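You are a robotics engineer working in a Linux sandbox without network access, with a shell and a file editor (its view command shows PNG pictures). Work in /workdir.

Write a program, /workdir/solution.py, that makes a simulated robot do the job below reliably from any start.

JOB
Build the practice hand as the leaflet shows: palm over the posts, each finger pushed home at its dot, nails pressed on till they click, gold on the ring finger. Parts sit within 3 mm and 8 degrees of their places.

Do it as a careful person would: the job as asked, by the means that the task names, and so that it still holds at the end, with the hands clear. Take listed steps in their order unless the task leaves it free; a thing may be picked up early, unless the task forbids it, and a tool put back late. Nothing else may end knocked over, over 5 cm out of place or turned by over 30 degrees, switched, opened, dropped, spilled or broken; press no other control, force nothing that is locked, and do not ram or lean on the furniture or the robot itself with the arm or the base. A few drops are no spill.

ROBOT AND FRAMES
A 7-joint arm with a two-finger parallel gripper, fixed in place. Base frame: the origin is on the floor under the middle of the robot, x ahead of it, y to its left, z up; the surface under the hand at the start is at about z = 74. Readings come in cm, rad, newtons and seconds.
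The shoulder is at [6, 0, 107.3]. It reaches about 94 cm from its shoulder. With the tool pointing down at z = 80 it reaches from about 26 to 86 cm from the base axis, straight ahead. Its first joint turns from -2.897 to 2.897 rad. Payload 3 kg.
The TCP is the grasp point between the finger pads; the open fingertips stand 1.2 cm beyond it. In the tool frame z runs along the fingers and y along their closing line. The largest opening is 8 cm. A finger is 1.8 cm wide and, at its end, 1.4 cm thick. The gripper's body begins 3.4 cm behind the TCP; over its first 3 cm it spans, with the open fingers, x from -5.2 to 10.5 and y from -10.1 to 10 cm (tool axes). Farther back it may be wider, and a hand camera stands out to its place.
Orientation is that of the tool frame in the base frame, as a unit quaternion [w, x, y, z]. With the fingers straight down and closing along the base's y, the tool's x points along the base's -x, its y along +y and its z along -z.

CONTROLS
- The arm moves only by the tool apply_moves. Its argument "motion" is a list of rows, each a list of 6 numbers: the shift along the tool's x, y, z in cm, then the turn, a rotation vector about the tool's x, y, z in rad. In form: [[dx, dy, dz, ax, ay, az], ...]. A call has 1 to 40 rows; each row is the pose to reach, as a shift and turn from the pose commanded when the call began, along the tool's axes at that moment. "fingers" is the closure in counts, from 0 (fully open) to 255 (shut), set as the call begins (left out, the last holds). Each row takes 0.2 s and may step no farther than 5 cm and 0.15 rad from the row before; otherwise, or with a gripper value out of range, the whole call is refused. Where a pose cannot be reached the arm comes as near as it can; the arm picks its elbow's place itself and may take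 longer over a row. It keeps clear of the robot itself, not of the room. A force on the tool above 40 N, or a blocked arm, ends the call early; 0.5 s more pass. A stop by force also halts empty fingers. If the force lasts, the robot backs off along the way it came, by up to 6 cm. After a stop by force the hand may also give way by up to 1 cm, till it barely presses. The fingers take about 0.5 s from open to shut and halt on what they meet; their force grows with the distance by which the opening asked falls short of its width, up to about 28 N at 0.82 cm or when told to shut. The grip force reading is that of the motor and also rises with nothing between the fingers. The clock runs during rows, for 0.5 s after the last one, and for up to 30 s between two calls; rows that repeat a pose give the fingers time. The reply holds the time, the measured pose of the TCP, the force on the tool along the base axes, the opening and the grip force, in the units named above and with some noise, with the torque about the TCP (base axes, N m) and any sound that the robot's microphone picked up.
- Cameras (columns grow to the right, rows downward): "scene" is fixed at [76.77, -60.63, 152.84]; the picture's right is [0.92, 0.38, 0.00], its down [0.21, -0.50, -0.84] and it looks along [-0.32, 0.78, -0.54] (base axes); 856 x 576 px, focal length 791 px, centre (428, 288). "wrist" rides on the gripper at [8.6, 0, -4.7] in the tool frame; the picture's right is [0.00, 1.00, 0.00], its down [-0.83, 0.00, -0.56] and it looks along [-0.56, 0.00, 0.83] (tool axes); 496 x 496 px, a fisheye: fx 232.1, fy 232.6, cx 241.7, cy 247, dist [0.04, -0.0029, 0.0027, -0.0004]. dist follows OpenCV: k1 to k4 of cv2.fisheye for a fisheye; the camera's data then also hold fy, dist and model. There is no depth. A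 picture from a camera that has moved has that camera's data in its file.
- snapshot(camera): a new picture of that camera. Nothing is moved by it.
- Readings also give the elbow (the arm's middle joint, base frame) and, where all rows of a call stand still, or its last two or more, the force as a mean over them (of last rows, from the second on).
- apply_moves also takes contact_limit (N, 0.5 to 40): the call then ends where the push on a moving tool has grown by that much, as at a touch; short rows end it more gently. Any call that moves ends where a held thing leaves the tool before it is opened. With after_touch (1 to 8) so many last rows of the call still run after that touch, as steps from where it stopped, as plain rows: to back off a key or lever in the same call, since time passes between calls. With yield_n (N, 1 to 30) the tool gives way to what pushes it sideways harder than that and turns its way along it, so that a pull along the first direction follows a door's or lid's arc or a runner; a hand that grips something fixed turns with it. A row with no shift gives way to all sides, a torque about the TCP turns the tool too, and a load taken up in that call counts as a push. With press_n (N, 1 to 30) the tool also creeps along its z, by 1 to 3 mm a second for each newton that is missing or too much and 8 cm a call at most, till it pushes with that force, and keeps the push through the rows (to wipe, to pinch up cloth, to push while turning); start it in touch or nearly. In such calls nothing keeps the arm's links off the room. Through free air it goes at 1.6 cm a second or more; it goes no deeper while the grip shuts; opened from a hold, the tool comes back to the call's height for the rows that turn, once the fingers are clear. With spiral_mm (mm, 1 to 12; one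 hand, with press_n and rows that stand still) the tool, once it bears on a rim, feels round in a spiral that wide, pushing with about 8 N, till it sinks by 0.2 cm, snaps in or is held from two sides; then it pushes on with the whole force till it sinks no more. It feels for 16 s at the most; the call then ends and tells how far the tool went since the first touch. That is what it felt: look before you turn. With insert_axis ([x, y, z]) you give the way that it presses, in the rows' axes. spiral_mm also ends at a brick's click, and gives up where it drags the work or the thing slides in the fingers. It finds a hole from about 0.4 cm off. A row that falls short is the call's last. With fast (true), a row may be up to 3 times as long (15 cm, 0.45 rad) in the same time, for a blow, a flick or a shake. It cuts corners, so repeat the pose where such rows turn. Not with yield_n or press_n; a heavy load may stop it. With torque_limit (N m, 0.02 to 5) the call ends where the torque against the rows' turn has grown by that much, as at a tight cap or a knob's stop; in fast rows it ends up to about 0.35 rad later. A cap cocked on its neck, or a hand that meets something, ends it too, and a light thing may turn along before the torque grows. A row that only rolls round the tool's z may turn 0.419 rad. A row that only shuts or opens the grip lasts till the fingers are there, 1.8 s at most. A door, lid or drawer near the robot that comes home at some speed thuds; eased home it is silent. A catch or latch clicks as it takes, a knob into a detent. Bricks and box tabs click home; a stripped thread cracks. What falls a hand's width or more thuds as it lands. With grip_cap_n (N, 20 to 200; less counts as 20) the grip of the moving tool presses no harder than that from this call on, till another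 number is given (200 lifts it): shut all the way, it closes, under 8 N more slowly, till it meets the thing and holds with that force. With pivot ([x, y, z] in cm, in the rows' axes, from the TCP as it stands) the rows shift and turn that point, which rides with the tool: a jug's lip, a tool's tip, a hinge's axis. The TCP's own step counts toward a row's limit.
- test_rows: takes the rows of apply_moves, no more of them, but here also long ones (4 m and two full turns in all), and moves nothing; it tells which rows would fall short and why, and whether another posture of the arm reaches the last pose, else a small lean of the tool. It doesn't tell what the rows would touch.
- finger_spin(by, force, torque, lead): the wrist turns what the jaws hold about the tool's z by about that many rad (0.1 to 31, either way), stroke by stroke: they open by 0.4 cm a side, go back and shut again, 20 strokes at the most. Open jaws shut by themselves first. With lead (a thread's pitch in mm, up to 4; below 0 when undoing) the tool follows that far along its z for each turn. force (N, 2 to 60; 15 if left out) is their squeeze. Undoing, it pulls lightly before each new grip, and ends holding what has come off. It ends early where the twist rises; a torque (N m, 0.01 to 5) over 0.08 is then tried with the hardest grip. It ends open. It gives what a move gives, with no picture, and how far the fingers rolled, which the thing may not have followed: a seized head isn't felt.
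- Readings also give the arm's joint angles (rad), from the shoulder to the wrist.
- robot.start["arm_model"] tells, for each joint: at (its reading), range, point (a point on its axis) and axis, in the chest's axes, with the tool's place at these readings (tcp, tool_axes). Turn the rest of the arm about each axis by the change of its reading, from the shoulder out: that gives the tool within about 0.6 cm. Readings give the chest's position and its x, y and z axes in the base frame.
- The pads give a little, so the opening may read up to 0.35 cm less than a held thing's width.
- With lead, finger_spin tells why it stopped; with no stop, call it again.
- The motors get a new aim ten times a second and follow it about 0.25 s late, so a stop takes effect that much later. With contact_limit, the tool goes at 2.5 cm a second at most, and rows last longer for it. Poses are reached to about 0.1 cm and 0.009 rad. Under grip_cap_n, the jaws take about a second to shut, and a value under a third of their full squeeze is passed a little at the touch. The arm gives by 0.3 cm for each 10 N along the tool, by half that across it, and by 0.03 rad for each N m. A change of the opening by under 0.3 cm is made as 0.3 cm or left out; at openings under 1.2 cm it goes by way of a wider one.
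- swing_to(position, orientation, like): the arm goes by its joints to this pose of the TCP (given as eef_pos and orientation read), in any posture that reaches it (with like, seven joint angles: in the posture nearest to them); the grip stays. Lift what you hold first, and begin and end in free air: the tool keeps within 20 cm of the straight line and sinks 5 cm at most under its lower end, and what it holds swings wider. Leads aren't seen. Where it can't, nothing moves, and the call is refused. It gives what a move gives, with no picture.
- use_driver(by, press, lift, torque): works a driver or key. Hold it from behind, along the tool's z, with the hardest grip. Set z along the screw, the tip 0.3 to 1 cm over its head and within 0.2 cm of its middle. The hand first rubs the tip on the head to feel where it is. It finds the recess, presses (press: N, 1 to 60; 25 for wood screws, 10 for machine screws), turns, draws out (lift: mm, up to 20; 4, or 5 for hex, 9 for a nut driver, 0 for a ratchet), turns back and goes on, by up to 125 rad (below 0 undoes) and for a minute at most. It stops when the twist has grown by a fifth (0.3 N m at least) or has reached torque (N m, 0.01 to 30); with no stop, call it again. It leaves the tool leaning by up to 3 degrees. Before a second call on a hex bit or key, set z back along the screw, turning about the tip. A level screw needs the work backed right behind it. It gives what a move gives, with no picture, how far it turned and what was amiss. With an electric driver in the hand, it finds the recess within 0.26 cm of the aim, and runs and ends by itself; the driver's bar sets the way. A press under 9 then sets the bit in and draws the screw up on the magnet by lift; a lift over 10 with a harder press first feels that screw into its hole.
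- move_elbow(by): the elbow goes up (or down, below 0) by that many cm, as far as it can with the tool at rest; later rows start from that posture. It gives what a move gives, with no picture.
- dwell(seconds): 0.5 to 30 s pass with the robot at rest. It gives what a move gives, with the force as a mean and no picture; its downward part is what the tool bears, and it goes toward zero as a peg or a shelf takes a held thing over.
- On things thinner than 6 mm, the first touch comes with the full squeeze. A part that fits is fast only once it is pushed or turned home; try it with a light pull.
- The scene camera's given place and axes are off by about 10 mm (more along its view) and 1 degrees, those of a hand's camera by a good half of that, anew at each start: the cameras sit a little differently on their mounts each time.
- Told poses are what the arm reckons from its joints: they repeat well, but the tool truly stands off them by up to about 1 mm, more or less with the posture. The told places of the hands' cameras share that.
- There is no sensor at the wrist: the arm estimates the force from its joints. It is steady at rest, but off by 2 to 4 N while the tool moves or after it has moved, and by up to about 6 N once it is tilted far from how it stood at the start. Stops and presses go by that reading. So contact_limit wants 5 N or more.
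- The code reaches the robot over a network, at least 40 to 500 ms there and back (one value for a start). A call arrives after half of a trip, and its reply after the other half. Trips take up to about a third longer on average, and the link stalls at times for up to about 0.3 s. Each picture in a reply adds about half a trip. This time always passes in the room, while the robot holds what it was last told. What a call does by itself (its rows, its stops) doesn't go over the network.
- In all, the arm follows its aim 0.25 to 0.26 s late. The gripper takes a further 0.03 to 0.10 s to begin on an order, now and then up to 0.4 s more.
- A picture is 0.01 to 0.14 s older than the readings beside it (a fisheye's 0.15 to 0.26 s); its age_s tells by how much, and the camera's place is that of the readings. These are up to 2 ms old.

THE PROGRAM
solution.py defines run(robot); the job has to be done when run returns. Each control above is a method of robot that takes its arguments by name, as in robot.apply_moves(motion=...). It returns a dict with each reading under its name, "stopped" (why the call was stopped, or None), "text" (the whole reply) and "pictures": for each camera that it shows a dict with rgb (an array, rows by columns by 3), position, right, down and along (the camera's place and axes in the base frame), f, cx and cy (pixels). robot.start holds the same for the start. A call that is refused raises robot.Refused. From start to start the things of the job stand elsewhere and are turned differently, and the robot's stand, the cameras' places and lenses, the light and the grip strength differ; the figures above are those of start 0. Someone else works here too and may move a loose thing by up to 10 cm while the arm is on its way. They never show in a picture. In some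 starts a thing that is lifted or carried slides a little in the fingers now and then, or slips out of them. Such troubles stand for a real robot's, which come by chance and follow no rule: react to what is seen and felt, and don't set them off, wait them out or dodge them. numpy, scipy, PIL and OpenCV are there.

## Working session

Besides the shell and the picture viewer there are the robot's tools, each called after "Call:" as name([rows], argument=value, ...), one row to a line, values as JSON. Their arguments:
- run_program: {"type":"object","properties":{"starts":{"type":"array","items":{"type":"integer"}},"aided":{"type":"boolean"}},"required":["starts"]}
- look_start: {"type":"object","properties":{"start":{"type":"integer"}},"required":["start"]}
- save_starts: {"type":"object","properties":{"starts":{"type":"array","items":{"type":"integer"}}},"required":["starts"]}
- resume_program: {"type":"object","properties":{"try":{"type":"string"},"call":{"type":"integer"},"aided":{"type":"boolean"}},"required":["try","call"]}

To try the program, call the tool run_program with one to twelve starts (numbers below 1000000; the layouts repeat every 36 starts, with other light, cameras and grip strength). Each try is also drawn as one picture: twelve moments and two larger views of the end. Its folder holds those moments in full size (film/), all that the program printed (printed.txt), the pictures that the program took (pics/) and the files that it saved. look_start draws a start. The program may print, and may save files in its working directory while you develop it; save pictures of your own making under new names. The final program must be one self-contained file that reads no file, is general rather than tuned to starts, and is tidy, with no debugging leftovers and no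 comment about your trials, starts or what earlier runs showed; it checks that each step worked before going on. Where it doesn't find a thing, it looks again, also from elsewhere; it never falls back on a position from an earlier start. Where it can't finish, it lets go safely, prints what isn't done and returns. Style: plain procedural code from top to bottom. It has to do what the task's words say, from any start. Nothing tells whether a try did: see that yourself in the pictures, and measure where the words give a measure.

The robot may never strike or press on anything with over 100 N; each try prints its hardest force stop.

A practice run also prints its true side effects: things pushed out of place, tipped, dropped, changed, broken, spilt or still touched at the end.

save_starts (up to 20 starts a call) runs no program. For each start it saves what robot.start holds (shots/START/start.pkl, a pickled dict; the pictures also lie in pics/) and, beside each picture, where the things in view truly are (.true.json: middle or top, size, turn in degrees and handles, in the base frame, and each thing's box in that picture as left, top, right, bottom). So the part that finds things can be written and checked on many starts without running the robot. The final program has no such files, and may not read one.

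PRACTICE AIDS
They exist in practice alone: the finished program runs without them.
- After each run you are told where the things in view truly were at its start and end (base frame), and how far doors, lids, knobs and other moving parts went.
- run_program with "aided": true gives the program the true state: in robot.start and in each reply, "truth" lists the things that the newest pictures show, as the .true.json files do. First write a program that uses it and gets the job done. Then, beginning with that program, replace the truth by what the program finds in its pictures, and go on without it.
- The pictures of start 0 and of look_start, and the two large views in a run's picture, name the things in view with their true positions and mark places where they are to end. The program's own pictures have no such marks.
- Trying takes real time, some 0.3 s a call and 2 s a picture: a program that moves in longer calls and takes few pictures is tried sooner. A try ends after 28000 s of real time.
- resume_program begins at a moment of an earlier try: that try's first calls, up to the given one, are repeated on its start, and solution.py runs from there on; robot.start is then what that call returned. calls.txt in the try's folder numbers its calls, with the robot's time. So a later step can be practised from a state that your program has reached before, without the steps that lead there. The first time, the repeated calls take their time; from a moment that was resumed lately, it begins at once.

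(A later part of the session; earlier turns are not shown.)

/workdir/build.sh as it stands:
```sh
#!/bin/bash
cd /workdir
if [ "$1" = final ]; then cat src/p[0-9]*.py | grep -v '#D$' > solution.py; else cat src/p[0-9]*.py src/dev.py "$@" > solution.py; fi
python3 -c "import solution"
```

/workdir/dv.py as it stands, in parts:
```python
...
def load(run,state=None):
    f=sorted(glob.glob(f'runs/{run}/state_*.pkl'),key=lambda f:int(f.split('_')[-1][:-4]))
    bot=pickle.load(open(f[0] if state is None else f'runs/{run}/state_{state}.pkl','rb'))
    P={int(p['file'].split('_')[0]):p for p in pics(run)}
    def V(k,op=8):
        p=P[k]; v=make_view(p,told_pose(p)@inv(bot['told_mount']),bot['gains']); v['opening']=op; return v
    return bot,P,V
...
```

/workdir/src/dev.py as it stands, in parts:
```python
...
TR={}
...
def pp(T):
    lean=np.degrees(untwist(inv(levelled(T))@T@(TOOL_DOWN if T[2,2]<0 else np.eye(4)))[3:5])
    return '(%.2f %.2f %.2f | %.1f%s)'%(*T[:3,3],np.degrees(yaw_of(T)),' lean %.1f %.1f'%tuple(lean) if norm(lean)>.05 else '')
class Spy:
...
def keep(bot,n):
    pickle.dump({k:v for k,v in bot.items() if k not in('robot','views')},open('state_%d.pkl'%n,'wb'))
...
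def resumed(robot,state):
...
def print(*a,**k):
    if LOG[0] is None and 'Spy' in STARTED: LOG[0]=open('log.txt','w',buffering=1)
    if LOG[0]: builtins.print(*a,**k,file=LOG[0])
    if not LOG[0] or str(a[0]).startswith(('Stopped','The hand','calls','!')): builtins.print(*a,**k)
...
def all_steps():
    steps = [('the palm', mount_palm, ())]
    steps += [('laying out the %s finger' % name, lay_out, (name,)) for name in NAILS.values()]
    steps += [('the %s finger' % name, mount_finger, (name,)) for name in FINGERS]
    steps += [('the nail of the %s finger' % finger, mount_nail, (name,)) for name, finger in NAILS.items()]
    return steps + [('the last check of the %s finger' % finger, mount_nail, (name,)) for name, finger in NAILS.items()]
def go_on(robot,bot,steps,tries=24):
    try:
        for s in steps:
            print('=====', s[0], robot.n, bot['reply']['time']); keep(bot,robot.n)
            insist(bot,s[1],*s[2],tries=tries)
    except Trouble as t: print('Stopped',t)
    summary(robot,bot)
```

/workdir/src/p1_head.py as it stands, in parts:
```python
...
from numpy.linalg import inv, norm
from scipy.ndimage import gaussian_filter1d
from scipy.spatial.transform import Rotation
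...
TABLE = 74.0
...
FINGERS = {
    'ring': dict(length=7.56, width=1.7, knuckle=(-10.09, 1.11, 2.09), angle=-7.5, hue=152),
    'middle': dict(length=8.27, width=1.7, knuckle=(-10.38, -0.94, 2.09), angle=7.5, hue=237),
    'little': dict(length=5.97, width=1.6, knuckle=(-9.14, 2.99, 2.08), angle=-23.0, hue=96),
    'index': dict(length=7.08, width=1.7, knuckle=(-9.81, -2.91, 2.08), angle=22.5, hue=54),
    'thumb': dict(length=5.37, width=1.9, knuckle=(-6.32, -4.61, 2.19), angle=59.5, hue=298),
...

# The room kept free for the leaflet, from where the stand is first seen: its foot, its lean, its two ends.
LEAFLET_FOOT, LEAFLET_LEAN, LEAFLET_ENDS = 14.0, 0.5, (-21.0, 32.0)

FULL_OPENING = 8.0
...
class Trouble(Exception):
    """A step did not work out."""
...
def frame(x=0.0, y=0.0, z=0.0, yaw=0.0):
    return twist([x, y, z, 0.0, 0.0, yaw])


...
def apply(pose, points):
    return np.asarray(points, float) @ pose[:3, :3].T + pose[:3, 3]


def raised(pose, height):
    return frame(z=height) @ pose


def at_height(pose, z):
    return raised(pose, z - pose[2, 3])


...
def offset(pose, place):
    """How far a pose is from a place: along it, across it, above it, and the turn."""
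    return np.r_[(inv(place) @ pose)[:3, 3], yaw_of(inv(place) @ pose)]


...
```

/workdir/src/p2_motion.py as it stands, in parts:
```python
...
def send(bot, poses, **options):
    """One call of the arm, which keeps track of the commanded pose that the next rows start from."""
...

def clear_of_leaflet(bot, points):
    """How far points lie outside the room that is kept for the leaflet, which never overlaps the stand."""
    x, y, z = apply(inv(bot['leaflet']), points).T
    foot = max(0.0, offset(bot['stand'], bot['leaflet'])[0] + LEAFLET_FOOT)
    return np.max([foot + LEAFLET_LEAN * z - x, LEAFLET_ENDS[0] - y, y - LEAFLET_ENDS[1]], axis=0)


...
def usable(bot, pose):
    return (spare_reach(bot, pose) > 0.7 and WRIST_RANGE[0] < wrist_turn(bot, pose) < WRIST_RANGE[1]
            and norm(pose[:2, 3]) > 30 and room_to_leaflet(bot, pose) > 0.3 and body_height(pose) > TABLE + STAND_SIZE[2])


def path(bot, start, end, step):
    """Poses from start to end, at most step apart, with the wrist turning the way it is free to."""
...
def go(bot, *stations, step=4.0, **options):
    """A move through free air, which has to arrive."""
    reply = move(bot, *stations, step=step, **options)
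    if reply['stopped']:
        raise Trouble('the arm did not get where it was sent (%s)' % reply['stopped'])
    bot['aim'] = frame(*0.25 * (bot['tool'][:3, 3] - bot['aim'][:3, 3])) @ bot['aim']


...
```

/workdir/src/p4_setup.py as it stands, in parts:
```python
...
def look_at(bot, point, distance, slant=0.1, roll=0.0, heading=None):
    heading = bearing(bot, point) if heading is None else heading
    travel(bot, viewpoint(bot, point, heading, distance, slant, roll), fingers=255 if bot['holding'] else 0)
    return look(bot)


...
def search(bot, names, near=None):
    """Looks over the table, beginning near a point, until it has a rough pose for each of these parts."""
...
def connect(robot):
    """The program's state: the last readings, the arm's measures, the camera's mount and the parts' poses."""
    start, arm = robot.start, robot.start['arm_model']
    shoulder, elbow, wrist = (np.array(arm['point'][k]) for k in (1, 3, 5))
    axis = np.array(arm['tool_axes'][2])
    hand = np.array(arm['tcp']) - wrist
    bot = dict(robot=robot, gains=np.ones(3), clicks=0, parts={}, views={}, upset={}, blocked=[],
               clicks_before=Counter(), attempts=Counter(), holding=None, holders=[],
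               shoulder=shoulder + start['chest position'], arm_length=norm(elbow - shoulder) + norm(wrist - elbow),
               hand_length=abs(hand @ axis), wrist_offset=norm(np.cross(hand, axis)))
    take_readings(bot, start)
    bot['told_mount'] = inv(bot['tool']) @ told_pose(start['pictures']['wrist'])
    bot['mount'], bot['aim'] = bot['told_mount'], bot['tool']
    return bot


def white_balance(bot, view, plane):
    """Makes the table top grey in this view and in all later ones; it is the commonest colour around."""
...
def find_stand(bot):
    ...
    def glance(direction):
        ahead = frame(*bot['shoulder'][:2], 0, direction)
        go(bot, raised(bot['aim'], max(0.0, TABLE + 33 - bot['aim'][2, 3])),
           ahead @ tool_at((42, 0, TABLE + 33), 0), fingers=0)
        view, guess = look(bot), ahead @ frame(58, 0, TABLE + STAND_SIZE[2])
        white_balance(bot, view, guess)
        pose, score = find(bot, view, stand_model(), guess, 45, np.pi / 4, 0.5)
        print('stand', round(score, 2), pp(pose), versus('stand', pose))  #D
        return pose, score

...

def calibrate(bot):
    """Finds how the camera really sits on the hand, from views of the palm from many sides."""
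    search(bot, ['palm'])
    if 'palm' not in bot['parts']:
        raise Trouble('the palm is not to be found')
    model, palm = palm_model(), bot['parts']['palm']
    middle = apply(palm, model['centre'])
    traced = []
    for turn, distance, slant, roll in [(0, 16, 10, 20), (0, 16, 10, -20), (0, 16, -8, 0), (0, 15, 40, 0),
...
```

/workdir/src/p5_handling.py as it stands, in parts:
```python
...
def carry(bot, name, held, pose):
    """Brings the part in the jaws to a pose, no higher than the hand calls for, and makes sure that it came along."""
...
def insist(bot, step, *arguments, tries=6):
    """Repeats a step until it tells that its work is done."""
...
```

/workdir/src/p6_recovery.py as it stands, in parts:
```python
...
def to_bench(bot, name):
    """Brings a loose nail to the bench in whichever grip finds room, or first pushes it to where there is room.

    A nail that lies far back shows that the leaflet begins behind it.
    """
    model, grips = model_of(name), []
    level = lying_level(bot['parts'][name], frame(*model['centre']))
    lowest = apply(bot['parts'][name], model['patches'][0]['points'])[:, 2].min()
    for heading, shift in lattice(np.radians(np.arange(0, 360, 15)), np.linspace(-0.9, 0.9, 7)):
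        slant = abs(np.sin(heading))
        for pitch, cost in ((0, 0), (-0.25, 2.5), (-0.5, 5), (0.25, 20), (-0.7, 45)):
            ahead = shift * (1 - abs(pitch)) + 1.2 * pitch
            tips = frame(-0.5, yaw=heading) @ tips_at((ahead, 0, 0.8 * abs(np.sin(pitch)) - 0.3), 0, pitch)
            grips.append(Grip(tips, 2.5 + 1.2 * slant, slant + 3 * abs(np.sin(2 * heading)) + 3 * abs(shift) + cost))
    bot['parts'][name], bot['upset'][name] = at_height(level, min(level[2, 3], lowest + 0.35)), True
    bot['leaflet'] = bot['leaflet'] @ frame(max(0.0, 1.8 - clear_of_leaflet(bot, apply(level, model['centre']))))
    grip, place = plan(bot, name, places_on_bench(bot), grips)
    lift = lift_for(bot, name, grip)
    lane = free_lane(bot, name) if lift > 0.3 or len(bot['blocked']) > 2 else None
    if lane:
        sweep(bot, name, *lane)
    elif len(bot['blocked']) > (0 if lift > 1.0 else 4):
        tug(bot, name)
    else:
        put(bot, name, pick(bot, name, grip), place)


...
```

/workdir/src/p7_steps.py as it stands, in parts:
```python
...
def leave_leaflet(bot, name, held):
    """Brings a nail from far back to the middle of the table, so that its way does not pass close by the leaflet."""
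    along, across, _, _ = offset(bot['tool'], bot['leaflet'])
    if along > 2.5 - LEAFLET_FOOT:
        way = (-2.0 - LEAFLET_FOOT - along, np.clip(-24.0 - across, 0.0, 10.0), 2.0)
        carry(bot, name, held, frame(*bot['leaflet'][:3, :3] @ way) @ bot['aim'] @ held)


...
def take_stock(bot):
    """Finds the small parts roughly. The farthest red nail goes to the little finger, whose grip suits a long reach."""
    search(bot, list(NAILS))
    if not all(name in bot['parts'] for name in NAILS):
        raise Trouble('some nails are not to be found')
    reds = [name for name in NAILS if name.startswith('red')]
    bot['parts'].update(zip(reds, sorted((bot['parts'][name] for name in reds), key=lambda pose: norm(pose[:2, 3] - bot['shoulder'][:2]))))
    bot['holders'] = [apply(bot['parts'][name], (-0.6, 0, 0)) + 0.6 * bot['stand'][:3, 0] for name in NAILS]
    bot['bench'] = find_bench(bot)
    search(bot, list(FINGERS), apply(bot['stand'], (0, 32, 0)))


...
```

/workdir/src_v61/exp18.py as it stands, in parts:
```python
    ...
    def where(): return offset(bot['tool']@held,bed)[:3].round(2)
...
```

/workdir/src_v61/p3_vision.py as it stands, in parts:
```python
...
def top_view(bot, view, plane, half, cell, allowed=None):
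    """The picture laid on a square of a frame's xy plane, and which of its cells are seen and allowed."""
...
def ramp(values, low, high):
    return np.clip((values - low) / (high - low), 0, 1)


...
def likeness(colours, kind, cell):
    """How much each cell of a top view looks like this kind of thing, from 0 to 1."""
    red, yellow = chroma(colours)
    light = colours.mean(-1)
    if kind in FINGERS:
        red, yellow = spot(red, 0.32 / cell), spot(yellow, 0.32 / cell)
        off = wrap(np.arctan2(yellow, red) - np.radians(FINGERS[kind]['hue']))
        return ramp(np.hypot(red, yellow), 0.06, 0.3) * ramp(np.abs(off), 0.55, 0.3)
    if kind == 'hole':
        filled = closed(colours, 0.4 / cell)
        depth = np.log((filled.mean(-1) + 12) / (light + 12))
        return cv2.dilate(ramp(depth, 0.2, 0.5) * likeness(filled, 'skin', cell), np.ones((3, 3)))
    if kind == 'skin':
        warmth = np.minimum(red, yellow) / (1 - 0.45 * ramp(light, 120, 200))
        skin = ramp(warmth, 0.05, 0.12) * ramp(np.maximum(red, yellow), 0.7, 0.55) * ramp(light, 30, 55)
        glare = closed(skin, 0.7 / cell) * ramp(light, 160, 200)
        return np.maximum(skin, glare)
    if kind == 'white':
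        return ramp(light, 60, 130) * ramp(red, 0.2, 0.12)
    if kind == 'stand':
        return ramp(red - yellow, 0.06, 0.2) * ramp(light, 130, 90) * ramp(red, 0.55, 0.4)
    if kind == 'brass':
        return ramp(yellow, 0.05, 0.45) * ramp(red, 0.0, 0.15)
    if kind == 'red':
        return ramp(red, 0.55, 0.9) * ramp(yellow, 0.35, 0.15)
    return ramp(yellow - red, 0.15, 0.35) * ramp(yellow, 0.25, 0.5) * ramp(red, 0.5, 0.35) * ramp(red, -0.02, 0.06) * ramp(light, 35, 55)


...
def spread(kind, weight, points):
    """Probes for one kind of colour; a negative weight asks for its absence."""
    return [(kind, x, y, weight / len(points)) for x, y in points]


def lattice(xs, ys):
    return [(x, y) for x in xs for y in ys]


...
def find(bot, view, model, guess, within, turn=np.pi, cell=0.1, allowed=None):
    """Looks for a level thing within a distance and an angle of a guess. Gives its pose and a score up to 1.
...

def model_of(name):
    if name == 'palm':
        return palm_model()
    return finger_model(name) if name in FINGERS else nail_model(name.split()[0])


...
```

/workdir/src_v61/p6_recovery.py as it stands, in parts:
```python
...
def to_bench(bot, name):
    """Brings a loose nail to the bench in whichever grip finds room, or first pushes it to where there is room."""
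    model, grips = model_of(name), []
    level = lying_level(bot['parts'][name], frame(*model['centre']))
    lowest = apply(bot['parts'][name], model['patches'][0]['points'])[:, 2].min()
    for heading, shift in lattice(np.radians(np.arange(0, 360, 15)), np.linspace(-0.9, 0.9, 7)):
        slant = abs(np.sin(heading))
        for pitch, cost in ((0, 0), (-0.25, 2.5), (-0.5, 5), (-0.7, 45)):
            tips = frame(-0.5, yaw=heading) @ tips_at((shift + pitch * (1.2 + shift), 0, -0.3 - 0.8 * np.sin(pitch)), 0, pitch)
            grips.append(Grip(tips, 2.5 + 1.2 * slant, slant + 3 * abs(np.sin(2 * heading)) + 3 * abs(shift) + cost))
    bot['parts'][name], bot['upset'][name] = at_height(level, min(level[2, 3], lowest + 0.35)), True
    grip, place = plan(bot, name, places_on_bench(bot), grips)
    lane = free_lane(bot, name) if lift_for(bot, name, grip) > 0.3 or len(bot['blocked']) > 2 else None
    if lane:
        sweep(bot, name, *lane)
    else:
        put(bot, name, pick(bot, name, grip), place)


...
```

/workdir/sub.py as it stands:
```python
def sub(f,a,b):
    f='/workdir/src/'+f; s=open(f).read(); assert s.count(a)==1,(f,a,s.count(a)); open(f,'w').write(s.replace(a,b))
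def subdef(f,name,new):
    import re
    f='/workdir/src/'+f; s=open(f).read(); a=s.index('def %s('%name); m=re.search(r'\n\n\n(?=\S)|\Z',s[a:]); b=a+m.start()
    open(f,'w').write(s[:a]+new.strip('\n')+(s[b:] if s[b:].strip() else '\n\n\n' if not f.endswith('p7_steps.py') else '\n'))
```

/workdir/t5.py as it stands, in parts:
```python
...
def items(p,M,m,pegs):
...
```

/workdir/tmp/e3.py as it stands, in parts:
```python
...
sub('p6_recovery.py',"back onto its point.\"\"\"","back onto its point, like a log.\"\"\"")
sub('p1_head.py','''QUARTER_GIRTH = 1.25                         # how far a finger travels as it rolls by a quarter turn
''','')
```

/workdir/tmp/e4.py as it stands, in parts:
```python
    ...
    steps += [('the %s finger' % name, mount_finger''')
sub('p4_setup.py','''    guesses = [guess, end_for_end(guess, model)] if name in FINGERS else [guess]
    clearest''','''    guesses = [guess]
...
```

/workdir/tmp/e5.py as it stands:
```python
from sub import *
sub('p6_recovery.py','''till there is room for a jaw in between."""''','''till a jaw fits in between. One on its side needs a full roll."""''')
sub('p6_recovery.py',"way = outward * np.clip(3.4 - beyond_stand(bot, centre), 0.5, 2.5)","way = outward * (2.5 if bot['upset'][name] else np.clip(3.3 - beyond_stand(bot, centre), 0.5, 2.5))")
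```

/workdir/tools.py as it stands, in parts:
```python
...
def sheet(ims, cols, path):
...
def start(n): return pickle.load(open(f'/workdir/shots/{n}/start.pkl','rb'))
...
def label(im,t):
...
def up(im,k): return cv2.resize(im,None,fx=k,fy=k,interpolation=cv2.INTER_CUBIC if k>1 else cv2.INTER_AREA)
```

View /workdir/start0/pics/000_scene.png

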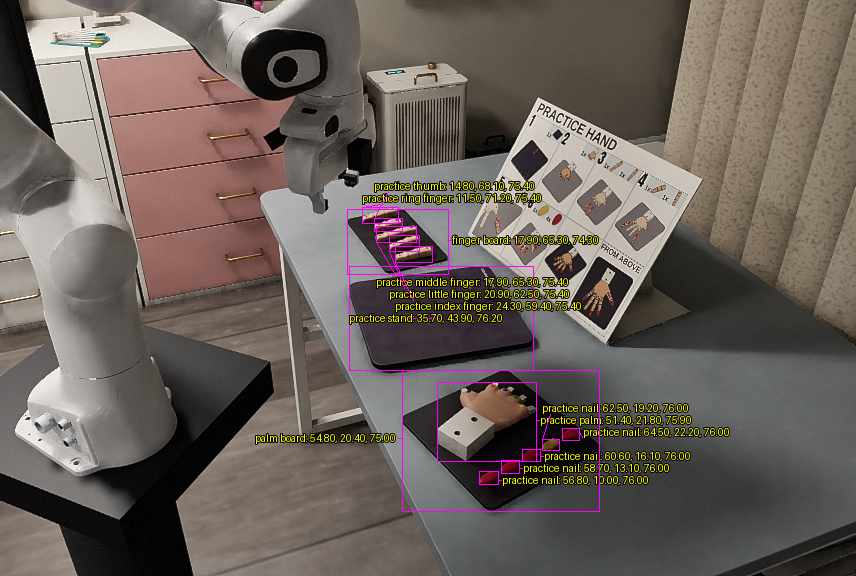

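```bash
cd /workdir && cp -r src src_v67 && cat sub.py && cat > tmp/e1.py <<'EOF'
from sub import *
subdef('p2_motion.py','clear_of_leaflet','''def clear_of_leaflet(bot, points):
    """How far points lie outside the room that is kept for the leaflet, which begins behind the stand and the bare table."""
    x, y, z = apply(inv(bot['leaflet']), points).T
    foot = np.maximum(np.interp(y, *bot['bare']), offset(bot['stand'], bot['leaflet'])[0] + LEAFLET_FOOT)
    return np.max([foot + LEAFLET_LEAN * z - x, LEAFLET_ENDS[0] - y, y - LEAFLET_ENDS[1]], axis=0)
''')
sub('p4_setup.py',"holding=None, holders=[],","holding=None, holders=[], bare=([0.0], [0.0]),")
sub('p1_head.py',"import gaussian_filter1d","import gaussian_filter1d, minimum_filter1d")
sub('p4_setup.py','''def calibrate(bot):''','''def measure_bare_table(bot):
    """Notes how far the table is bare behind the stand: row by row, up to the first edge of any kind."""
    cell, count, first = 0.25, 128, 1.5
    plane = bot['leaflet'] @ frame(first)
    colours, seen = top_view(bot, look_at(bot, apply(plane, (0, -10, 0)), 24), plane, count * cell, cell)
    logs = cv2.blur(np.log(colours + 12), (1, 7))[:, count:]
    ends = (np.abs(logs[:, 3:] - logs[:, :-3]).max(-1) > 0.07) | ~seen[:, count + 3:]
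    ends[:, 32:] = True
    depths = cell * minimum_filter1d(np.argmax(ends, axis=1), 25)
    bot['bare'] = cell * np.arange(-count, count + 1), np.where(depths > 0.5, first + depths - 0.5, 0.0)
    print('bare', bot['bare'][1][40:200:8])  #D


def calibrate(bot):''')
sub('p7_steps.py','''    search(bot, list(FINGERS), apply(bot['stand'], (0, 32, 0)))
''','''    measure_bare_table(bot)
    search(bot, list(FINGERS), apply(bot['stand'], (0, 32, 0)))
''')
EOF
PYTHONPATH=. python3 tmp/e1.py
cat > src/exp31.py <<'EOF'
def run(robot):
    robot=Spy(robot); bot=connect(robot)
    insist(bot, find_stand, tries=2)
    insist(bot, calibrate, tries=3)
    measure_bare_table(bot); keep(bot,robot.n)
    ks=[k for k in TR if 'leaflet' in k]
    if ks:
        t=TR[ks[0]]; F=inv(bot['leaflet'])@frame(*t['centre'][:2],74,np.radians(t['yaw']+90)); e=apply(F,[(-9.65,-21,0),(-9.65,21,0)])
        ys,pr=bot['bare']; m=(ys>e[0,1])&(ys<e[1,1]); gap=(np.interp(ys,e[:,1],e[:,0])-pr)
        print('! foot',e[:,:2].round(1).tolist(),t.get('size'),'gap min %.1f'%gap[m].min(),'at -13: %.1f'%np.interp(-13,ys,gap),pr[44:160:12])
    else: print('! no leaflet',list(TR))
EOF
./build.sh src/exp31.py
```

```text
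def sub(f,a,b):
    f='/workdir/src/'+f; s=open(f).read(); assert s.count(a)==1,(f,a,s.count(a)); open(f,'w').write(s.replace(a,b))
def subdef(f,name,new):
    import re
    f='/workdir/src/'+f; s=open(f).read(); a=s.index('def %s('%name); m=re.search(r'\n\n\n(?=\S)|\Z',s[a:]); b=a+m.start()
    open(f,'w').write(s[:a]+new.strip('\n')+(s[b:] if s[b:].strip() else '\n\n\n' if not f.endswith('p7_steps.py') else '\n'))
```

Call:
run_program(starts=[138,139,142,143,132,137], aided=true)

```text
start 138: the program ran to its end; ended at 61 s after 24 calls; force stops 0; side effects: none; picture: runs/068_start138/film.png
truly, at the start (base frame, cm): practice stand middle [59.0, 14.4, 76.2], turned -87.0 degrees; practice palm middle [64.1, -14.3, 75.9], turned -88.0 degrees; practice ring finger middle [58.4, 51.4, 75.4], turned -96.0 degrees; practice thumb middle [57.7, 46.9, 75.4], turned -103.0 degrees; practice middle finger middle [57.0, 42.7, 75.4], turned -99.0 degrees; practice little finger middle [56.4, 38.7, 75.4], turned -94.0 degrees; practice index finger middle [55.7, 34.2, 75.4], turned -101.0 degrees; practice nail middle [56.7, -24.5, 76.0], turned -88.0 degrees; practice nail middle [60.3, -24.4, 76.0], turned -88.0 degrees; practice nail middle [63.9, -24.2, 76.0], turned -88.0 degrees; practice nail middle [67.5, -24.1, 76.0], turned -88.0 degrees; practice nail middle [71.1, -24.0, 76.0], turned -88.0 degrees; palm board middle [64.2, -17.0, 75.0], turned -88.0 degrees
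truly, at the end (base frame, cm): practice stand middle [59.0, 14.4, 76.2], turned -87.0 degrees; practice palm middle [64.1, -14.3, 75.9], turned -88.0 degrees; practice ring finger middle [58.4, 51.4, 75.4], turned -96.0 degrees; practice thumb middle [57.7, 46.9, 75.4], turned -103.0 degrees; practice middle finger middle [57.0, 42.7, 75.4], turned -99.0 degrees; practice little finger middle [56.4, 38.7, 75.4], turned -94.0 degrees; practice index finger middle [55.7, 34.2, 75.4], turned -101.0 degrees; practice nail middle [56.7, -24.5, 76.0], turned -88.0 degrees; practice nail middle [60.3, -24.4, 76.0], turned -88.0 degrees; practice nail middle [63.9, -24.2, 76.0], turned -88.0 degrees; practice nail middle [67.5, -24.1, 76.0], turned -88.0 degrees; practice nail middle [71.1, -24.0, 76.0], turned -88.0 degrees; practice hand leaflet middle [89.8, 12.7, 87.3], turned -90.0 degrees; palm board middle [64.2, -17.0, 75.0], turned -88.0 degrees
! foot [[6.3, -22.2], [7.7, 19.8]] [42.0, 19.3, 26.5] gap min 1.9 at -13: 3.1 [0.   3.5  3.5  3.5  3.75 3.75 4.25 4.25 4.25 4.5 ]

start 139: the program ran to its end; ended at 56 s after 24 calls; force stops 0; side effects: none; picture: runs/068_start139/film.png
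truly, at the start (base frame, cm): practice stand middle [35.5, 48.0, 76.2], turned -49.0 degrees; practice palm middle [57.6, 33.9, 75.9], turned -42.0 degrees; practice ring finger middle [13.0, 79.2, 75.4], turned -52.0 degrees; practice thumb middle [15.7, 75.4, 75.4], turned -59.0 degrees; practice middle finger middle [18.1, 72.0, 75.4], turned -55.0 degrees; practice little finger middle [20.4, 68.7, 75.4], turned -50.0 degrees; practice index finger middle [23.1, 64.9, 75.4], turned -57.0 degrees; practice nail middle [59.8, 21.5, 76.0], turned -42.0 degrees; practice nail middle [62.2, 24.2, 76.0], turned -42.0 degrees; practice nail middle [64.6, 26.9, 76.0], turned -42.0 degrees; practice nail middle [67.0, 29.5, 76.0], turned -42.0 degrees; practice nail middle [69.4, 32.2, 76.0], turned -42.0 degrees; finger board middle [18.0, 72.0, 74.3], turned -55.0 degrees
truly, at the end (base frame, cm): practice stand middle [35.5, 48.0, 76.2], turned -49.0 degrees; practice palm middle [57.6, 33.9, 75.9], turned -42.0 degrees; practice ring finger middle [13.0, 79.2, 75.4], turned -52.0 degrees; practice thumb middle [15.7, 75.4, 75.4], turned -59.0 degrees; practice middle finger middle [18.1, 72.0, 75.4], turned -55.0 degrees; practice little finger middle [20.4, 68.7, 75.4], turned -50.0 degrees; practice index finger middle [23.1, 64.9, 75.4], turned -57.0 degrees; practice nail middle [59.8, 21.5, 76.0], turned -42.0 degrees; practice nail middle [62.2, 24.2, 76.0], turned -42.0 degrees; practice nail middle [64.6, 26.9, 76.0], turned -42.0 degrees; practice nail middle [67.0, 29.5, 76.0], turned -42.0 degrees; practice nail middle [69.4, 32.2, 76.0], turned -42.0 degrees; practice hand leaflet middle [58.1, 67.9, 87.3], turned -50.0 degrees; palm board middle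 [59.6, 32.1, 75.0], turned -42.0 degrees
! foot [[6.1, -20.1], [6.8, 21.9]] [42.0, 19.3, 26.5] gap min 2.2 at -13: 6.2 [0.   0.   0.   3.5  3.5  3.5  3.5  3.75 3.75 4.  ]

start 142: the program ran to its end; ended at 55 s after 24 calls; force stops 0; side effects: none; picture: runs/068_start142/film.png
truly, at the start (base frame, cm): practice stand middle [35.6, 49.2, 76.2], turned -49.0 degrees; practice palm middle [54.3, 35.0, 75.9], turned 118.0 degrees; practice ring finger middle [10.8, 78.1, 75.4], turned -32.0 degrees; practice thumb middle [14.5, 75.4, 75.4], turned -39.0 degrees; practice middle finger middle [17.9, 73.0, 75.4], turned -35.0 degrees; practice little finger middle [21.2, 70.6, 75.4], turned -30.0 degrees; practice index finger middle [27.8, 70.3, 75.4], turned 156.0 degrees; practice nail middle [53.6, 20.1, 76.0], turned -51.0 degrees; practice nail middle [56.4, 22.4, 76.0], turned -51.0 degrees; practice nail middle [59.2, 24.6, 76.0], turned -51.0 degrees; practice nail middle [62.0, 26.8, 76.0], turned -51.0 degrees; practice nail middle [64.8, 29.1, 76.0], turned -51.0 degrees
truly, at the end (base frame, cm): practice stand middle [35.6, 49.2, 76.2], turned -49.0 degrees; practice palm middle [54.3, 35.0, 75.9], turned 118.0 degrees; practice ring finger middle [10.8, 78.1, 75.4], turned -32.0 degrees; practice thumb middle [14.5, 75.4, 75.4], turned -39.0 degrees; practice middle finger middle [17.9, 73.0, 75.4], turned -35.0 degrees; practice little finger middle [21.2, 70.6, 75.4], turned -30.0 degrees; practice index finger middle [27.8, 70.3, 75.4], turned 156.0 degrees; practice nail middle [53.6, 20.1, 76.0], turned -51.0 degrees; practice nail middle [56.4, 22.4, 76.0], turned -51.0 degrees; practice nail middle [59.2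, 24.6, 76.0], turned -51.0 degrees; practice nail middle [62.0, 26.8, 76.0], turned -51.0 degrees; practice nail middle [64.8, 29.1, 76.0], turned -51.0 degrees; practice hand leaflet middle [56.6, 70.3, 87.3], turned -50.0 degrees; palm board middle [55.2, 30.6, 75.0], turned -51.0 degrees; finger board middle [17.9, 73.0, 74.3], turned -35.0 degrees
! foot [[5.9, -19.4], [6.4, 22.6]] [42.0, 19.3, 26.5] gap min 2.5 at -13: 6.0 [3.5  3.25 3.25 0.   0.   0.   0.   3.5  3.5  3.5 ]

start 143: the program ran to its end; ended at 48 s after 24 calls; force stops 0; side effects: none; picture: runs/068_start143/film.png
truly, at the start (base frame, cm): practice stand middle [42.5, 56.0, 76.2], turned -45.0 degrees; practice palm middle [59.4, 35.4, 75.9], turned -19.0 degrees; practice ring finger middle [15.1, 81.2, 75.4], turned -59.0 degrees; practice thumb middle [17.3, 77.1, 75.4], turned -66.0 degrees; practice middle finger middle [19.3, 73.5, 75.4], turned -62.0 degrees; practice little finger middle [21.2, 69.8, 75.4], turned -57.0 degrees; practice index finger middle [23.4, 65.8, 75.4], turned -64.0 degrees; practice nail middle [66.2, 24.9, 76.0], turned -19.0 degrees; practice nail middle [67.3, 28.2, 76.0], turned -19.0 degrees; practice nail middle [68.5, 31.6, 76.0], turned -19.0 degrees; practice nail middle [69.7, 35.0, 76.0], turned -19.0 degrees; practice nail middle [70.9, 38.4, 76.0], turned -19.0 degrees
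truly, at the end (base frame, cm): practice stand middle [42.5, 56.0, 76.2], turned -45.0 degrees; practice palm middle [59.4, 35.4, 75.9], turned -19.0 degrees; practice ring finger middle [15.1, 81.2, 75.4], turned -59.0 degrees; practice thumb middle [17.3, 77.1, 75.4], turned -66.0 degrees; practice middle finger middle [19.3, 73.5, 75.4], turned -62.0 degrees; practice little finger middle [21.2, 69.8, 75.4], turned -57.0 degrees; practice index finger middle [23.4, 65.8, 75.4], turned -64.0 degrees; practice nail middle [66.2, 24.9, 76.0], turned -19.0 degrees; practice nail middle [67.3, 28.2, 76.0], turned -19.0 degrees; practice nail middle [68.5, 31.6, 76.0], turned -19.0 degrees; practice nail middle [69.7, 35.0, 76.0], turned -19.0 degrees; practice nail middle [70.9, 38.4, 76.0], turned -19.0 degrees; practice hand leaflet middle [61.0, 73.8, 87.3], turned -46.0 degrees; palm board middle [61.9, 34.6, 75.0], turned -19.0 degrees
! foot [[1.6, -21.0], [1.7, 21.0]] [42.0, 19.3, 26.5] gap min 1.6 at -13: 1.6 [0. 0. 0. 0. 0. 0. 0. 0. 0. 0.]

start 132: the program ran to its end; ended at 50 s after 24 calls; force stops 0; side effects: none; picture: runs/068_start132/film.png
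truly, at the start (base frame, cm): practice stand middle [42.1, 41.6, 76.2], turned -44.0 degrees; practice palm middle [59.1, 23.0, 75.9], turned -49.0 degrees; practice ring finger middle [14.8, 66.8, 75.4], turned -54.0 degrees; practice thumb middle [17.3, 63.0, 75.4], turned -61.0 degrees; practice middle finger middle [19.6, 59.5, 75.4], turned -57.0 degrees; practice little finger middle [21.9, 56.0, 75.4], turned -52.0 degrees; practice index finger middle [24.4, 52.2, 75.4], turned -59.0 degrees; practice nail middle [59.8, 10.4, 76.0], turned -49.0 degrees; practice nail middle [62.5, 12.8, 76.0], turned -49.0 degrees; practice nail middle [65.2, 15.1, 76.0], turned -49.0 degrees; practice nail middle [68.0, 17.5, 76.0], turned -49.0 degrees; practice nail middle [70.7, 19.9, 76.0], turned -49.0 degrees; finger board middle [19.6, 59.5, 74.3], turned -57.0 degrees
truly, at the end (base frame, cm): practice stand middle [42.1, 41.6, 76.2], turned -44.0 degrees; practice palm middle [59.1, 23.0, 75.9], turned -49.0 degrees; practice ring finger middle [14.8, 66.8, 75.4], turned -54.0 degrees; practice thumb middle [17.3, 63.0, 75.4], turned -61.0 degrees; practice middle finger middle [19.6, 59.5, 75.4], turned -57.0 degrees; practice little finger middle [21.9, 56.0, 75.4], turned -52.0 degrees; practice index finger middle [24.4, 52.2, 75.4], turned -59.0 degrees; practice nail middle [59.8, 10.4, 76.0], turned -49.0 degrees; practice nail middle [62.5, 12.8, 76.0], turned -49.0 degrees; practice nail middle [65.2, 15.1, 76.0], turned -49.0 degrees; practice nail middle [68.0, 17.5, 76.0], turned -49.0 degrees; practice nail middle [70.7, 19.9, 76.0], turned -49.0 degrees; practice hand leaflet middle [57.3, 63.0, 87.3], turned -46.0 degrees; palm board middle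 [60.9, 20.9, 75.0], turned -49.0 degrees
! foot [[1.4, -16.8], [2.5, 25.2]] [42.0, 19.3, 26.5] gap min 1.4 at -13: 1.5 [0. 0. 0. 0. 0. 0. 0. 0. 0. 0.]

start 137: the program ran to its end; ended at 57 s after 24 calls; force stops 0; side effects: none; picture: runs/068_start137/film.png
truly, at the start (base frame, cm): practice stand middle [58.0, 48.9, 76.2], turned -38.0 degrees; practice palm middle [76.2, 31.9, 75.9], turned -49.0 degrees; practice ring finger middle [30.1, 75.4, 75.4], turned -54.0 degrees; practice thumb middle [32.6, 71.5, 75.4], turned -61.0 degrees; practice middle finger middle [34.9, 68.0, 75.4], turned -57.0 degrees; practice little finger middle [37.1, 64.5, 75.4], turned -52.0 degrees; practice index finger middle [39.6, 60.7, 75.4], turned -59.0 degrees; practice nail middle [76.9, 19.3, 76.0], turned -49.0 degrees; practice nail middle [79.6, 21.7, 76.0], turned -49.0 degrees; practice nail middle [82.3, 24.0, 76.0], turned -49.0 degrees; practice nail middle [85.0, 26.4, 76.0], turned -49.0 degrees; practice nail middle [87.8, 28.8, 76.0], turned -49.0 degrees; finger board middle [34.8, 68.0, 74.3], turned -57.0 degrees
truly, at the end (base frame, cm): practice stand middle [58.0, 48.9, 76.2], turned -38.0 degrees; practice palm middle [76.2, 31.9, 75.9], turned -49.0 degrees; practice ring finger middle [30.1, 75.4, 75.4], turned -54.0 degrees; practice thumb middle [32.6, 71.5, 75.4], turned -61.0 degrees; practice middle finger middle [34.9, 68.0, 75.4], turned -57.0 degrees; practice little finger middle [37.1, 64.5, 75.4], turned -52.0 degrees; practice index finger middle [39.6, 60.7, 75.4], turned -59.0 degrees; practice nail middle [76.9, 19.3, 76.0], turned -49.0 degrees; practice nail middle [79.6, 21.7, 76.0], turned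 -49.0 degrees; practice nail middle [82.3, 24.0, 76.0], turned -49.0 degrees; practice nail middle [85.0, 26.4, 76.0], turned -49.0 degrees; practice nail middle [87.8, 28.8, 76.0], turned -49.0 degrees; practice hand leaflet middle [80.5, 66.6, 87.3], turned -47.0 degrees; palm board middle [78.0, 29.8, 75.0], turned -49.0 degrees
! foot [[1.8, -25.3], [8.2, 16.2]] [42.0, 19.3, 26.5] gap min 1.8 at -13: 3.7 [0. 0. 0. 0. 0. 0. 0. 0. 0. 0.]
```

```bash
cd /workdir && cat > tmp/t9.py <<'EOF'
import sys; sys.path.insert(0,'.')
from dv import *
ims=[]
for d in sorted(glob.glob('runs/068*')):
    run=os.path.basename(d); bot,P,V=load(run); ks=sorted(P); v=V(ks[-1])
    plane=bot['leaflet']@frame(1.5); c,seen=top_view(bot,v,plane,32,.25)
    logs=cv2.blur(np.log(c+12),(1,7))
    edge=np.abs(logs[:,131:]-logs[:,128:-3]).max(-1)
    stop=(edge>.07)|~seen[:,131:]; stop[:,32:]=True
    im=np.uint8(np.clip(c*seen[...,None],0,255)).copy()
    for i,p in enumerate(np.argmax(stop,1)): im[i,128+p]=(0,255,0)
    ims.append(label(up(im[10:230,100:196].copy(),2),run[9:]))
sheet(ims,6,'tmp/b1.png')
EOF
python3 tmp/t9.py
```

```text
(no output)
```

View /workdir/tmp/b1.png

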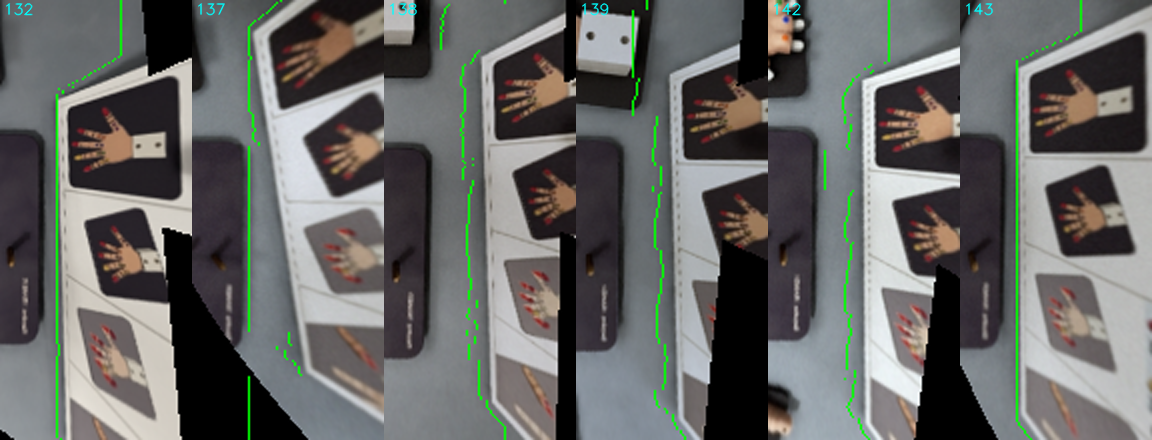

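```bash
cd /workdir && cp src/exp31.py tmp/ && rm -r src && cp -r src_v67 src && cp tmp/exp31.py src/ && cat > tmp/e2.py <<'EOF'
from sub import *
sub('p3_vision.py','''    if kind == 'stand':
''','''    if kind == 'edge':
        return ramp(cv2.Sobel(np.log(light + 12), -1, 1, 0) / (8 * cell), 0.1, 0.3)
    if kind == 'stand':
''')
sub('p3_vision.py','''def model_of(name):''','''def leaflet_model():
    """The leaflet's foot, a straight edge that is lighter behind."""
    half = LEAFLET_WIDTH / 2
    along = np.linspace(1 - half, half - 1, 40)
    beyond = lattice([0], np.outer((-1, 1), half + np.arange(1, 4)).ravel())
    probes = spread('edge', 1, [(0, 0)] + lattice([0], along)) + spread('edge', -0.3, beyond)
    return dict(centre=(0, 0, 0), probes=[probes])


def model_of(name):''')
sub('p1_head.py','''LEAFLET_FOOT, LEAFLET_LEAN, LEAFLET_ENDS = 14.0, 0.5, (-21.0, 32.0)''','''LEAFLET_FOOT, LEAFLET_LEAN, LEAFLET_ENDS = 14.0, 0.5, (-21.0, 32.0)
LEAFLET_WIDTH = 42.0''')
EOF
PYTHONPATH=. python3 tmp/e2.py; ./build.sh
cat > tmp/t10.py <<'EOF'
import sys; sys.path.insert(0,'.')
from dv import *
import time
exec([l for l in open('tmp/t8.py') if l.startswith('D={132')][0])
D={k%36:v[1] for k,v in D.items()}
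seen_s=set()
for d in sorted(glob.glob('runs/0[3-6]*'),reverse=True):
    run=os.path.basename(d); s=int(run.split('start')[1])
    if s in seen_s or not os.path.exists(d+'/log.txt') or 'calib' not in open(d+'/log.txt').read(3000) or not glob.glob(d+'/state*'): continue
    if not run.startswith('068'): seen_s.add(s)
    bot,P,V=load(run); ks=sorted(P); v=V(ks[-1] if run.startswith('068') else ks[2])
    guess=at_height(bot['stand'],TABLE)@frame(19,2); t=time.time()
    pose,score=find(bot,v,leaflet_model(),guess,8,.4,.25)
    msg=''
    if s%36 in D:
        l=D[s%36]; F=frame(l[0],l[1],74,np.radians(l[2]+90))@frame(-9.65); msg='err '+pp(inv(F)@pose)
    print(run,s%36,'%.2f'%score,pp(inv(bot['stand'])@pose),msg,'%.1fs'%(time.time()-t))
EOF
python3 tmp/t10.py
```

```text
068_start143 35 0.75 (15.75 0.24 -1.30 | -0.0) err (0.09 0.23 0.00 | 0.0) 0.0s
068_start142 34 0.74 (20.34 1.84 -1.30 | 0.0) err (0.19 0.22 0.00 | 0.6) 0.0s
068_start139 31 0.73 (20.52 0.74 -1.30 | -1.4) err (0.10 -0.15 0.00 | -0.5) 0.0s
068_start138 30 0.70 (21.18 -0.49 -1.30 | -1.4) err (0.19 0.72 0.00 | 0.5) 0.0s
068_start137 29 0.83 (19.23 -4.53 -1.30 | -8.6) err (0.21 0.09 0.00 | 0.2) 0.0s
068_start132 24 0.71 (16.03 4.17 -1.30 | -1.4) err (0.09 -0.01 0.00 | 0.2) 0.0s
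062_start143 35 0.94 (15.84 0.34 -1.30 | -0.9) err (0.18 0.34 0.00 | -0.8) 0.0s
062_start142 34 0.95 (20.23 1.42 -1.30 | -0.3) err (0.10 -0.18 0.00 | 0.4) 0.0s
062_start141 33 0.85 (21.28 2.84 -1.30 | 4.5) err (0.41 4.85 0.00 | -0.1) 0.0s
062_start140 32 0.94 (20.65 -3.94 -1.30 | -6.1) err (0.21 -0.25 0.00 | 0.2) 0.0s
062_start139 31 0.94 (20.49 0.75 -1.30 | -1.4) err (0.08 -0.14 0.00 | -0.5) 0.0s
062_start138 30 0.94 (20.98 -1.35 -1.30 | -1.5) err (0.02 -0.14 0.00 | 0.4) 0.0s
062_start137 29 0.91 (19.16 -3.32 -1.30 | -9.2) err (0.05 1.22 0.00 | -0.6) 0.0s
062_start136 28 0.93 (18.08 1.28 -1.30 | -1.2) err (0.18 -0.28 0.00 | -0.7) 0.0s
062_start135 27 0.91 (20.06 9.20 -1.30 | -4.3) err (0.24 0.31 0.00 | -0.2) 0.0s
062_start134 26 0.93 (19.19 -3.00 -1.30 | 0.3) err (0.26 -0.02 0.00 | -0.4) 0.0s
062_start133 25 0.93 (20.77 -0.65 -1.30 | 11.5) err (0.00 -0.79 0.00 | -1.0) 0.0s
062_start132 24 0.93 (16.13 3.89 -1.30 | -1.4) err (0.19 -0.28 0.00 | 0.2) 0.0s
061_start3 3 0.95 (18.59 8.18 -1.30 | -4.4) err (0.13 -0.01 0.00 | 0.1) 0.0s
061_start29 29 0.95 (18.92 -3.53 -1.30 | -7.9) err (0.25 1.34 0.00 | 0.1) 0.0s
061_start27 27 0.93 (18.70 9.60 -1.30 | -2.9) err (0.18 -0.36 0.00 | -0.1) 0.0s
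061_start22 22 0.94 (21.99 2.21 -1.30 | -0.9) err (0.30 -0.48 0.00 | 0.2) 0.0s
061_start2 2 0.97 (20.41 0.29 -1.30 | 2.0) err (0.37 -0.49 0.00 | -0.1) 0.0s
061_start12 12 0.86 (19.97 3.70 -1.30 | -2.5) err (0.12 3.42 0.00 | -0.3) 0.0s
061_start11 11 0.87 (15.40 4.14 -1.30 | -1.1) err (0.02 -1.03 0.00 | 0.5) 0.0s
061_start0 0 0.91 (20.20 6.18 -1.30 | 15.2) err (0.39 0.02 0.00 | 0.3) 0.0s
059_start4 4 0.93 (18.00 -0.06 -1.30 | -0.1)  0.0s
059_start23 23 0.93 (18.50 7.69 -1.30 | -8.3)  0.0s
059_start19 19 0.87 (16.87 1.81 -1.30 | 0.3)  0.0s
059_start16 16 0.71 (21.50 -0.53 -1.30 | 6.8)  0.0s
058_start20 20 0.95 (17.77 -0.85 -1.30 | 5.6)  0.0s
058_start10 10 0.94 (20.86 4.18 -1.30 | -7.2)  0.0s
051_start131 23 0.95 (17.98 7.36 -1.30 | -8.5)  0.0s
051_start130 22 0.95 (22.52 2.84 -1.30 | -0.2) err (0.17 0.26 0.00 | 0.1) 0.0s
051_start127 19 0.81 (17.20 6.16 -1.30 | 0.5)  0.0s
051_start126 18 0.90 (18.73 2.22 -1.30 | 5.4)  0.0s
051_start124 16 0.77 (20.97 -0.88 -1.30 | 6.5)  0.0s
051_start120 12 0.88 (19.77 4.71 -1.30 | -1.4) err (0.09 4.11 0.00 | -0.2) 0.0s
051_start117 9 0.74 (18.50 5.75 -1.30 | -6.9)  0.0s
051_start115 7 0.82 (23.20 6.66 -1.30 | -8.2)  0.0s
051_start114 6 0.92 (21.55 3.69 -1.30 | -17.2) err (0.18 -0.37 0.00 | -0.3) 0.0s
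051_start113 5 0.74 (19.80 3.41 -1.30 | 8.1)  0.0s
051_start112 4 0.93 (18.38 -0.42 -1.30 | -1.4)  0.0s
051_start111 3 0.78 (18.77 2.78 -1.30 | -4.0) err (0.09 -4.91 0.00 | 0.3) 0.0s
050_start14 14 0.94 (24.55 -3.20 -1.30 | -3.8)  0.0s
049_start8 8 0.96 (19.22 -2.04 -1.30 | 5.7)  0.0sTraceback (most recent call last):
  File "/workdir/tmp/t10.py", line 11, in <module>
    bot,P,V=load(run); ks=sorted(P); v=V(ks[-1] if run.startswith('068') else ks[2])
                                                                              ~~^^^
IndexError: list index out of range
```

```bash
cd /workdir && cat > tmp/e3.py <<'EOF'
from sub import *
sub('p1_head.py','''# The room kept free for the leaflet, from where the stand is first seen: its foot, its lean, its two ends.
LEAFLET_FOOT, LEAFLET_LEAN, LEAFLET_ENDS = 14.0, 0.5, (-21.0, 32.0)
LEAFLET_WIDTH = 42.0''','''LEAFLET_WIDTH, LEAFLET_LEAN = 42.0, 0.5
LEAFLET_FOOT = 14.0                          # how far behind the stand's middle it begins at the least
LEAFLET_ENDS = (-21.0, 32.0)                 # how far to the right and to the left room is kept for it''')
subdef('p2_motion.py','clear_of_leaflet','''def clear_of_leaflet(bot, points):
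    """How far points lie outside the room that is kept for the leaflet."""
    x, y, z = apply(inv(bot['leaflet']), points).T
    return np.max([LEAFLET_LEAN * z - x, LEAFLET_ENDS[0] - y, y - LEAFLET_ENDS[1]], axis=0)
''')
sub('p4_setup.py','''        white_balance(bot, view, guess)
''','''        white_balance(bot, view, guess)
        bot['views']['stand'] = view
''')
s=open('src/p4_setup.py').read()
s+='''def find_leaflet(bot):
    """Measures the leaflet's foot in the view of the stand. Unless it shows clearly, all behind the stand is kept clear of."""
    guess = bot['leaflet'] @ frame(5.0)
    pose, score = find(bot, bot['views']['stand'], leaflet_model(), guess @ frame(0, 2.0), 8, 0.4, 0.25)
    print('leaflet', round(score, 2), pp(inv(bot['stand']) @ pose))  #D
    if score > 0.65:
        bot['leaflet'] = pose @ frame(-0.5, offset(guess, pose)[1])


'''
open('src/p4_setup.py','w').write(s)
sub('p6_recovery.py','''    """Brings a loose nail to the bench in whichever grip finds room, or first pushes it to where there is room.

    A nail that lies far back shows that the leaflet begins behind it.
    """''','''    """Brings a loose nail to the bench in whichever grip finds room, or first pushes it to where there is room."""''')
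sub('p6_recovery.py','''    bot['leaflet'] = bot['leaflet'] @ frame(max(0.0, 1.8 - clear_of_leaflet(bot, apply(level, model['centre']))))
''','')
sub('p7_steps.py','''        insist(bot, calibrate, tries=3)
''','''        insist(bot, calibrate, tries=3)
        find_leaflet(bot)
''')
EOF
PYTHONPATH=. python3 tmp/e3.py
cat > src/exp32.py <<'EOF'
def run(robot):
    global hover_over_hole
    import sys; sys.path.insert(0,'/workdir')
    for f,l in STATES:
        if norm(np.array(pickle.load(open(f,'rb'))['reply']['eef_pos'])-robot.start['eef_pos'])<1: break
    robot,bot=resumed(robot,f); rng=np.random.default_rng(int(abs(robot.start['eef_pos'][0])*100)+SEED)
    pose=frame(l[0],l[1],74,np.radians(l[2]+90))@frame(-9.45); guess=at_height(bot['stand'],TABLE)@frame(19)
    bot['leaflet']=pose@frame(-.5,offset(guess,pose)[1])
    real=hover_over_hole; done=[]
    def hover_over_hole(bot,name,held):
        if name in done: return real(bot,name,held)
        done.append(name)
        x,y=SPOTS[len(done)-1]
        while not usable(bot,bot['stand']@frame(x+.6,y,1.0)@inv(held)): x-=.2
        carry(bot,name,held,bot['stand']@frame(x+.6,y,1.0))
        send(bot,[bot['aim']]*3,fingers=0); bot['holding']=None
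        print('===== dropped',name,robot.n,pp(inv(bot['stand'])@bot['parts'][name])); keep(bot,robot.n)
        go(bot,raised(bot['aim'],6))
        raise Trouble('dropped on purpose')
    for s in all_steps()[11:16]: go_on(robot,bot,[s],20)
SEED=0
SPOTS=[(13.6,-13.6),(11.,-10.6),(14.9,-8),(13.,-16.5),(15.5,-12)]
STATES=[('/workdir/runs/062_start138/state_254.pkl',(89.8,12.7,-90)), ('/workdir/runs/062_start142/state_341.pkl',(56.6,70.3,-50)), ('/workdir/runs/062_start139/state_235.pkl',(58.1,67.9,-50))]
EOF
./build.sh src/exp32.py; grep -n "leave_leaflet" -A6 src/p7_steps.py | head -12
```

```text
199:def leave_leaflet(bot, name, held):
200-    """Brings a nail from far back to the middle of the table, so that its way does not pass close by the leaflet."""
201-    along, across, _, _ = offset(bot['tool'], bot['leaflet'])
202-    if along > 2.5 - LEAFLET_FOOT:
203-        way = (-2.0 - LEAFLET_FOOT - along, np.clip(-24.0 - across, 0.0, 10.0), 2.0)
204-        carry(bot, name, held, frame(*bot['leaflet'][:3, :3] @ way) @ bot['aim'] @ held)
205-
--
280:    leave_leaflet(bot, name, held)
281-    bed, view = hover_over_hole(bot, name, held)
282-    held = nail_in_hand(bot, view, name, held)
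283-    if not seat_pin(bot, held, bed):
```

```bash
cd /workdir && cat > tmp/e4.py <<'EOF'
from sub import *
import re
s=open('src/p7_steps.py').read()
a=s.index('def leave_leaflet'); b=s.index('def hover_over_hole')
s=s[:a]+s[b:]; s=s.replace('    leave_leaflet(bot, name, held)\n','')
open('src/p7_steps.py','w').write(s)
EOF
PYTHONPATH=. python3 tmp/e4.py; ./build.sh src/exp32.py
```

```text
(no output)
```

Call:
resume_program(try="062_start138", call=254, aided=true)

```text
start 138: the program ran to its end; ended at 3105 s after 1105 calls; force stops 0; side effects: none; picture: runs/069_start138/film.png
truly, at the start (base frame, cm): practice stand middle [59.0, 14.4, 76.2], turned -87.0 degrees; practice palm middle [64.1, -14.3, 75.9], turned -88.0 degrees; practice ring finger middle [58.4, 51.4, 75.4], turned -96.0 degrees; practice thumb middle [57.7, 46.9, 75.4], turned -103.0 degrees; practice middle finger middle [57.0, 42.7, 75.4], turned -99.0 degrees; practice little finger middle [56.4, 38.7, 75.4], turned -94.0 degrees; practice index finger middle [55.7, 34.2, 75.4], turned -101.0 degrees; practice nail middle [56.7, -24.5, 76.0], turned -88.0 degrees; practice nail middle [60.3, -24.4, 76.0], turned -88.0 degrees; practice nail middle [63.9, -24.2, 76.0], turned -88.0 degrees; practice nail middle [67.5, -24.1, 76.0], turned -88.0 degrees; practice nail middle [71.1, -24.0, 76.0], turned -88.0 degrees; palm board middle [64.2, -17.0, 75.0], turned -88.0 degrees
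truly, at the end (base frame, cm): practice stand middle [59.0, 14.4, 76.2], turned -87.0 degrees; practice palm middle [62.4, 14.4, 76.7], turned -86.0 degrees; practice ring finger middle [52.4, 16.8, 76.1], turned -95.0 degrees; practice thumb middle [59.5, 7.9, 76.1], turned -27.0 degrees; practice middle finger middle [52.0, 13.4, 76.1], turned -78.0 degrees; practice little finger middle [54.1, 19.6, 76.1], turned -109.0 degrees; practice index finger middle [53.6, 10.6, 76.1], turned -65.0 degrees; practice nail middle [58.4, 5.8, 76.6], turned -29.0 degrees; practice nail middle [50.7, 9.2, 76.6], turned -62.0 degrees; practice nail middle [48.3, 12.6, 76.6], turned -79.0 degrees; practice nail middle [49.0, 17.1, 76.6], turned -97.0 degrees; practice nail middle [51.6, 20.5, 76.6], turned -111.0 degrees; practice hand leaflet middle [89.8, 12.7, 87.3], turned -90.0 degrees; finger board middle [57.0, 42.7, 74.3], turned -99.0 degrees; palm board middle [66.3, -16.4, 75.0], turned -90.0 degrees
calls 301 pics 70 sim 1312.2 real 621
calls 444 pics 103 sim 1620.3 real 872
calls 603 pics 140 sim 1963.2 real 1163
calls 841 pics 203 sim 2517.1 real 1622
calls 1105 pics 272 sim 3103.7 real 2027
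```

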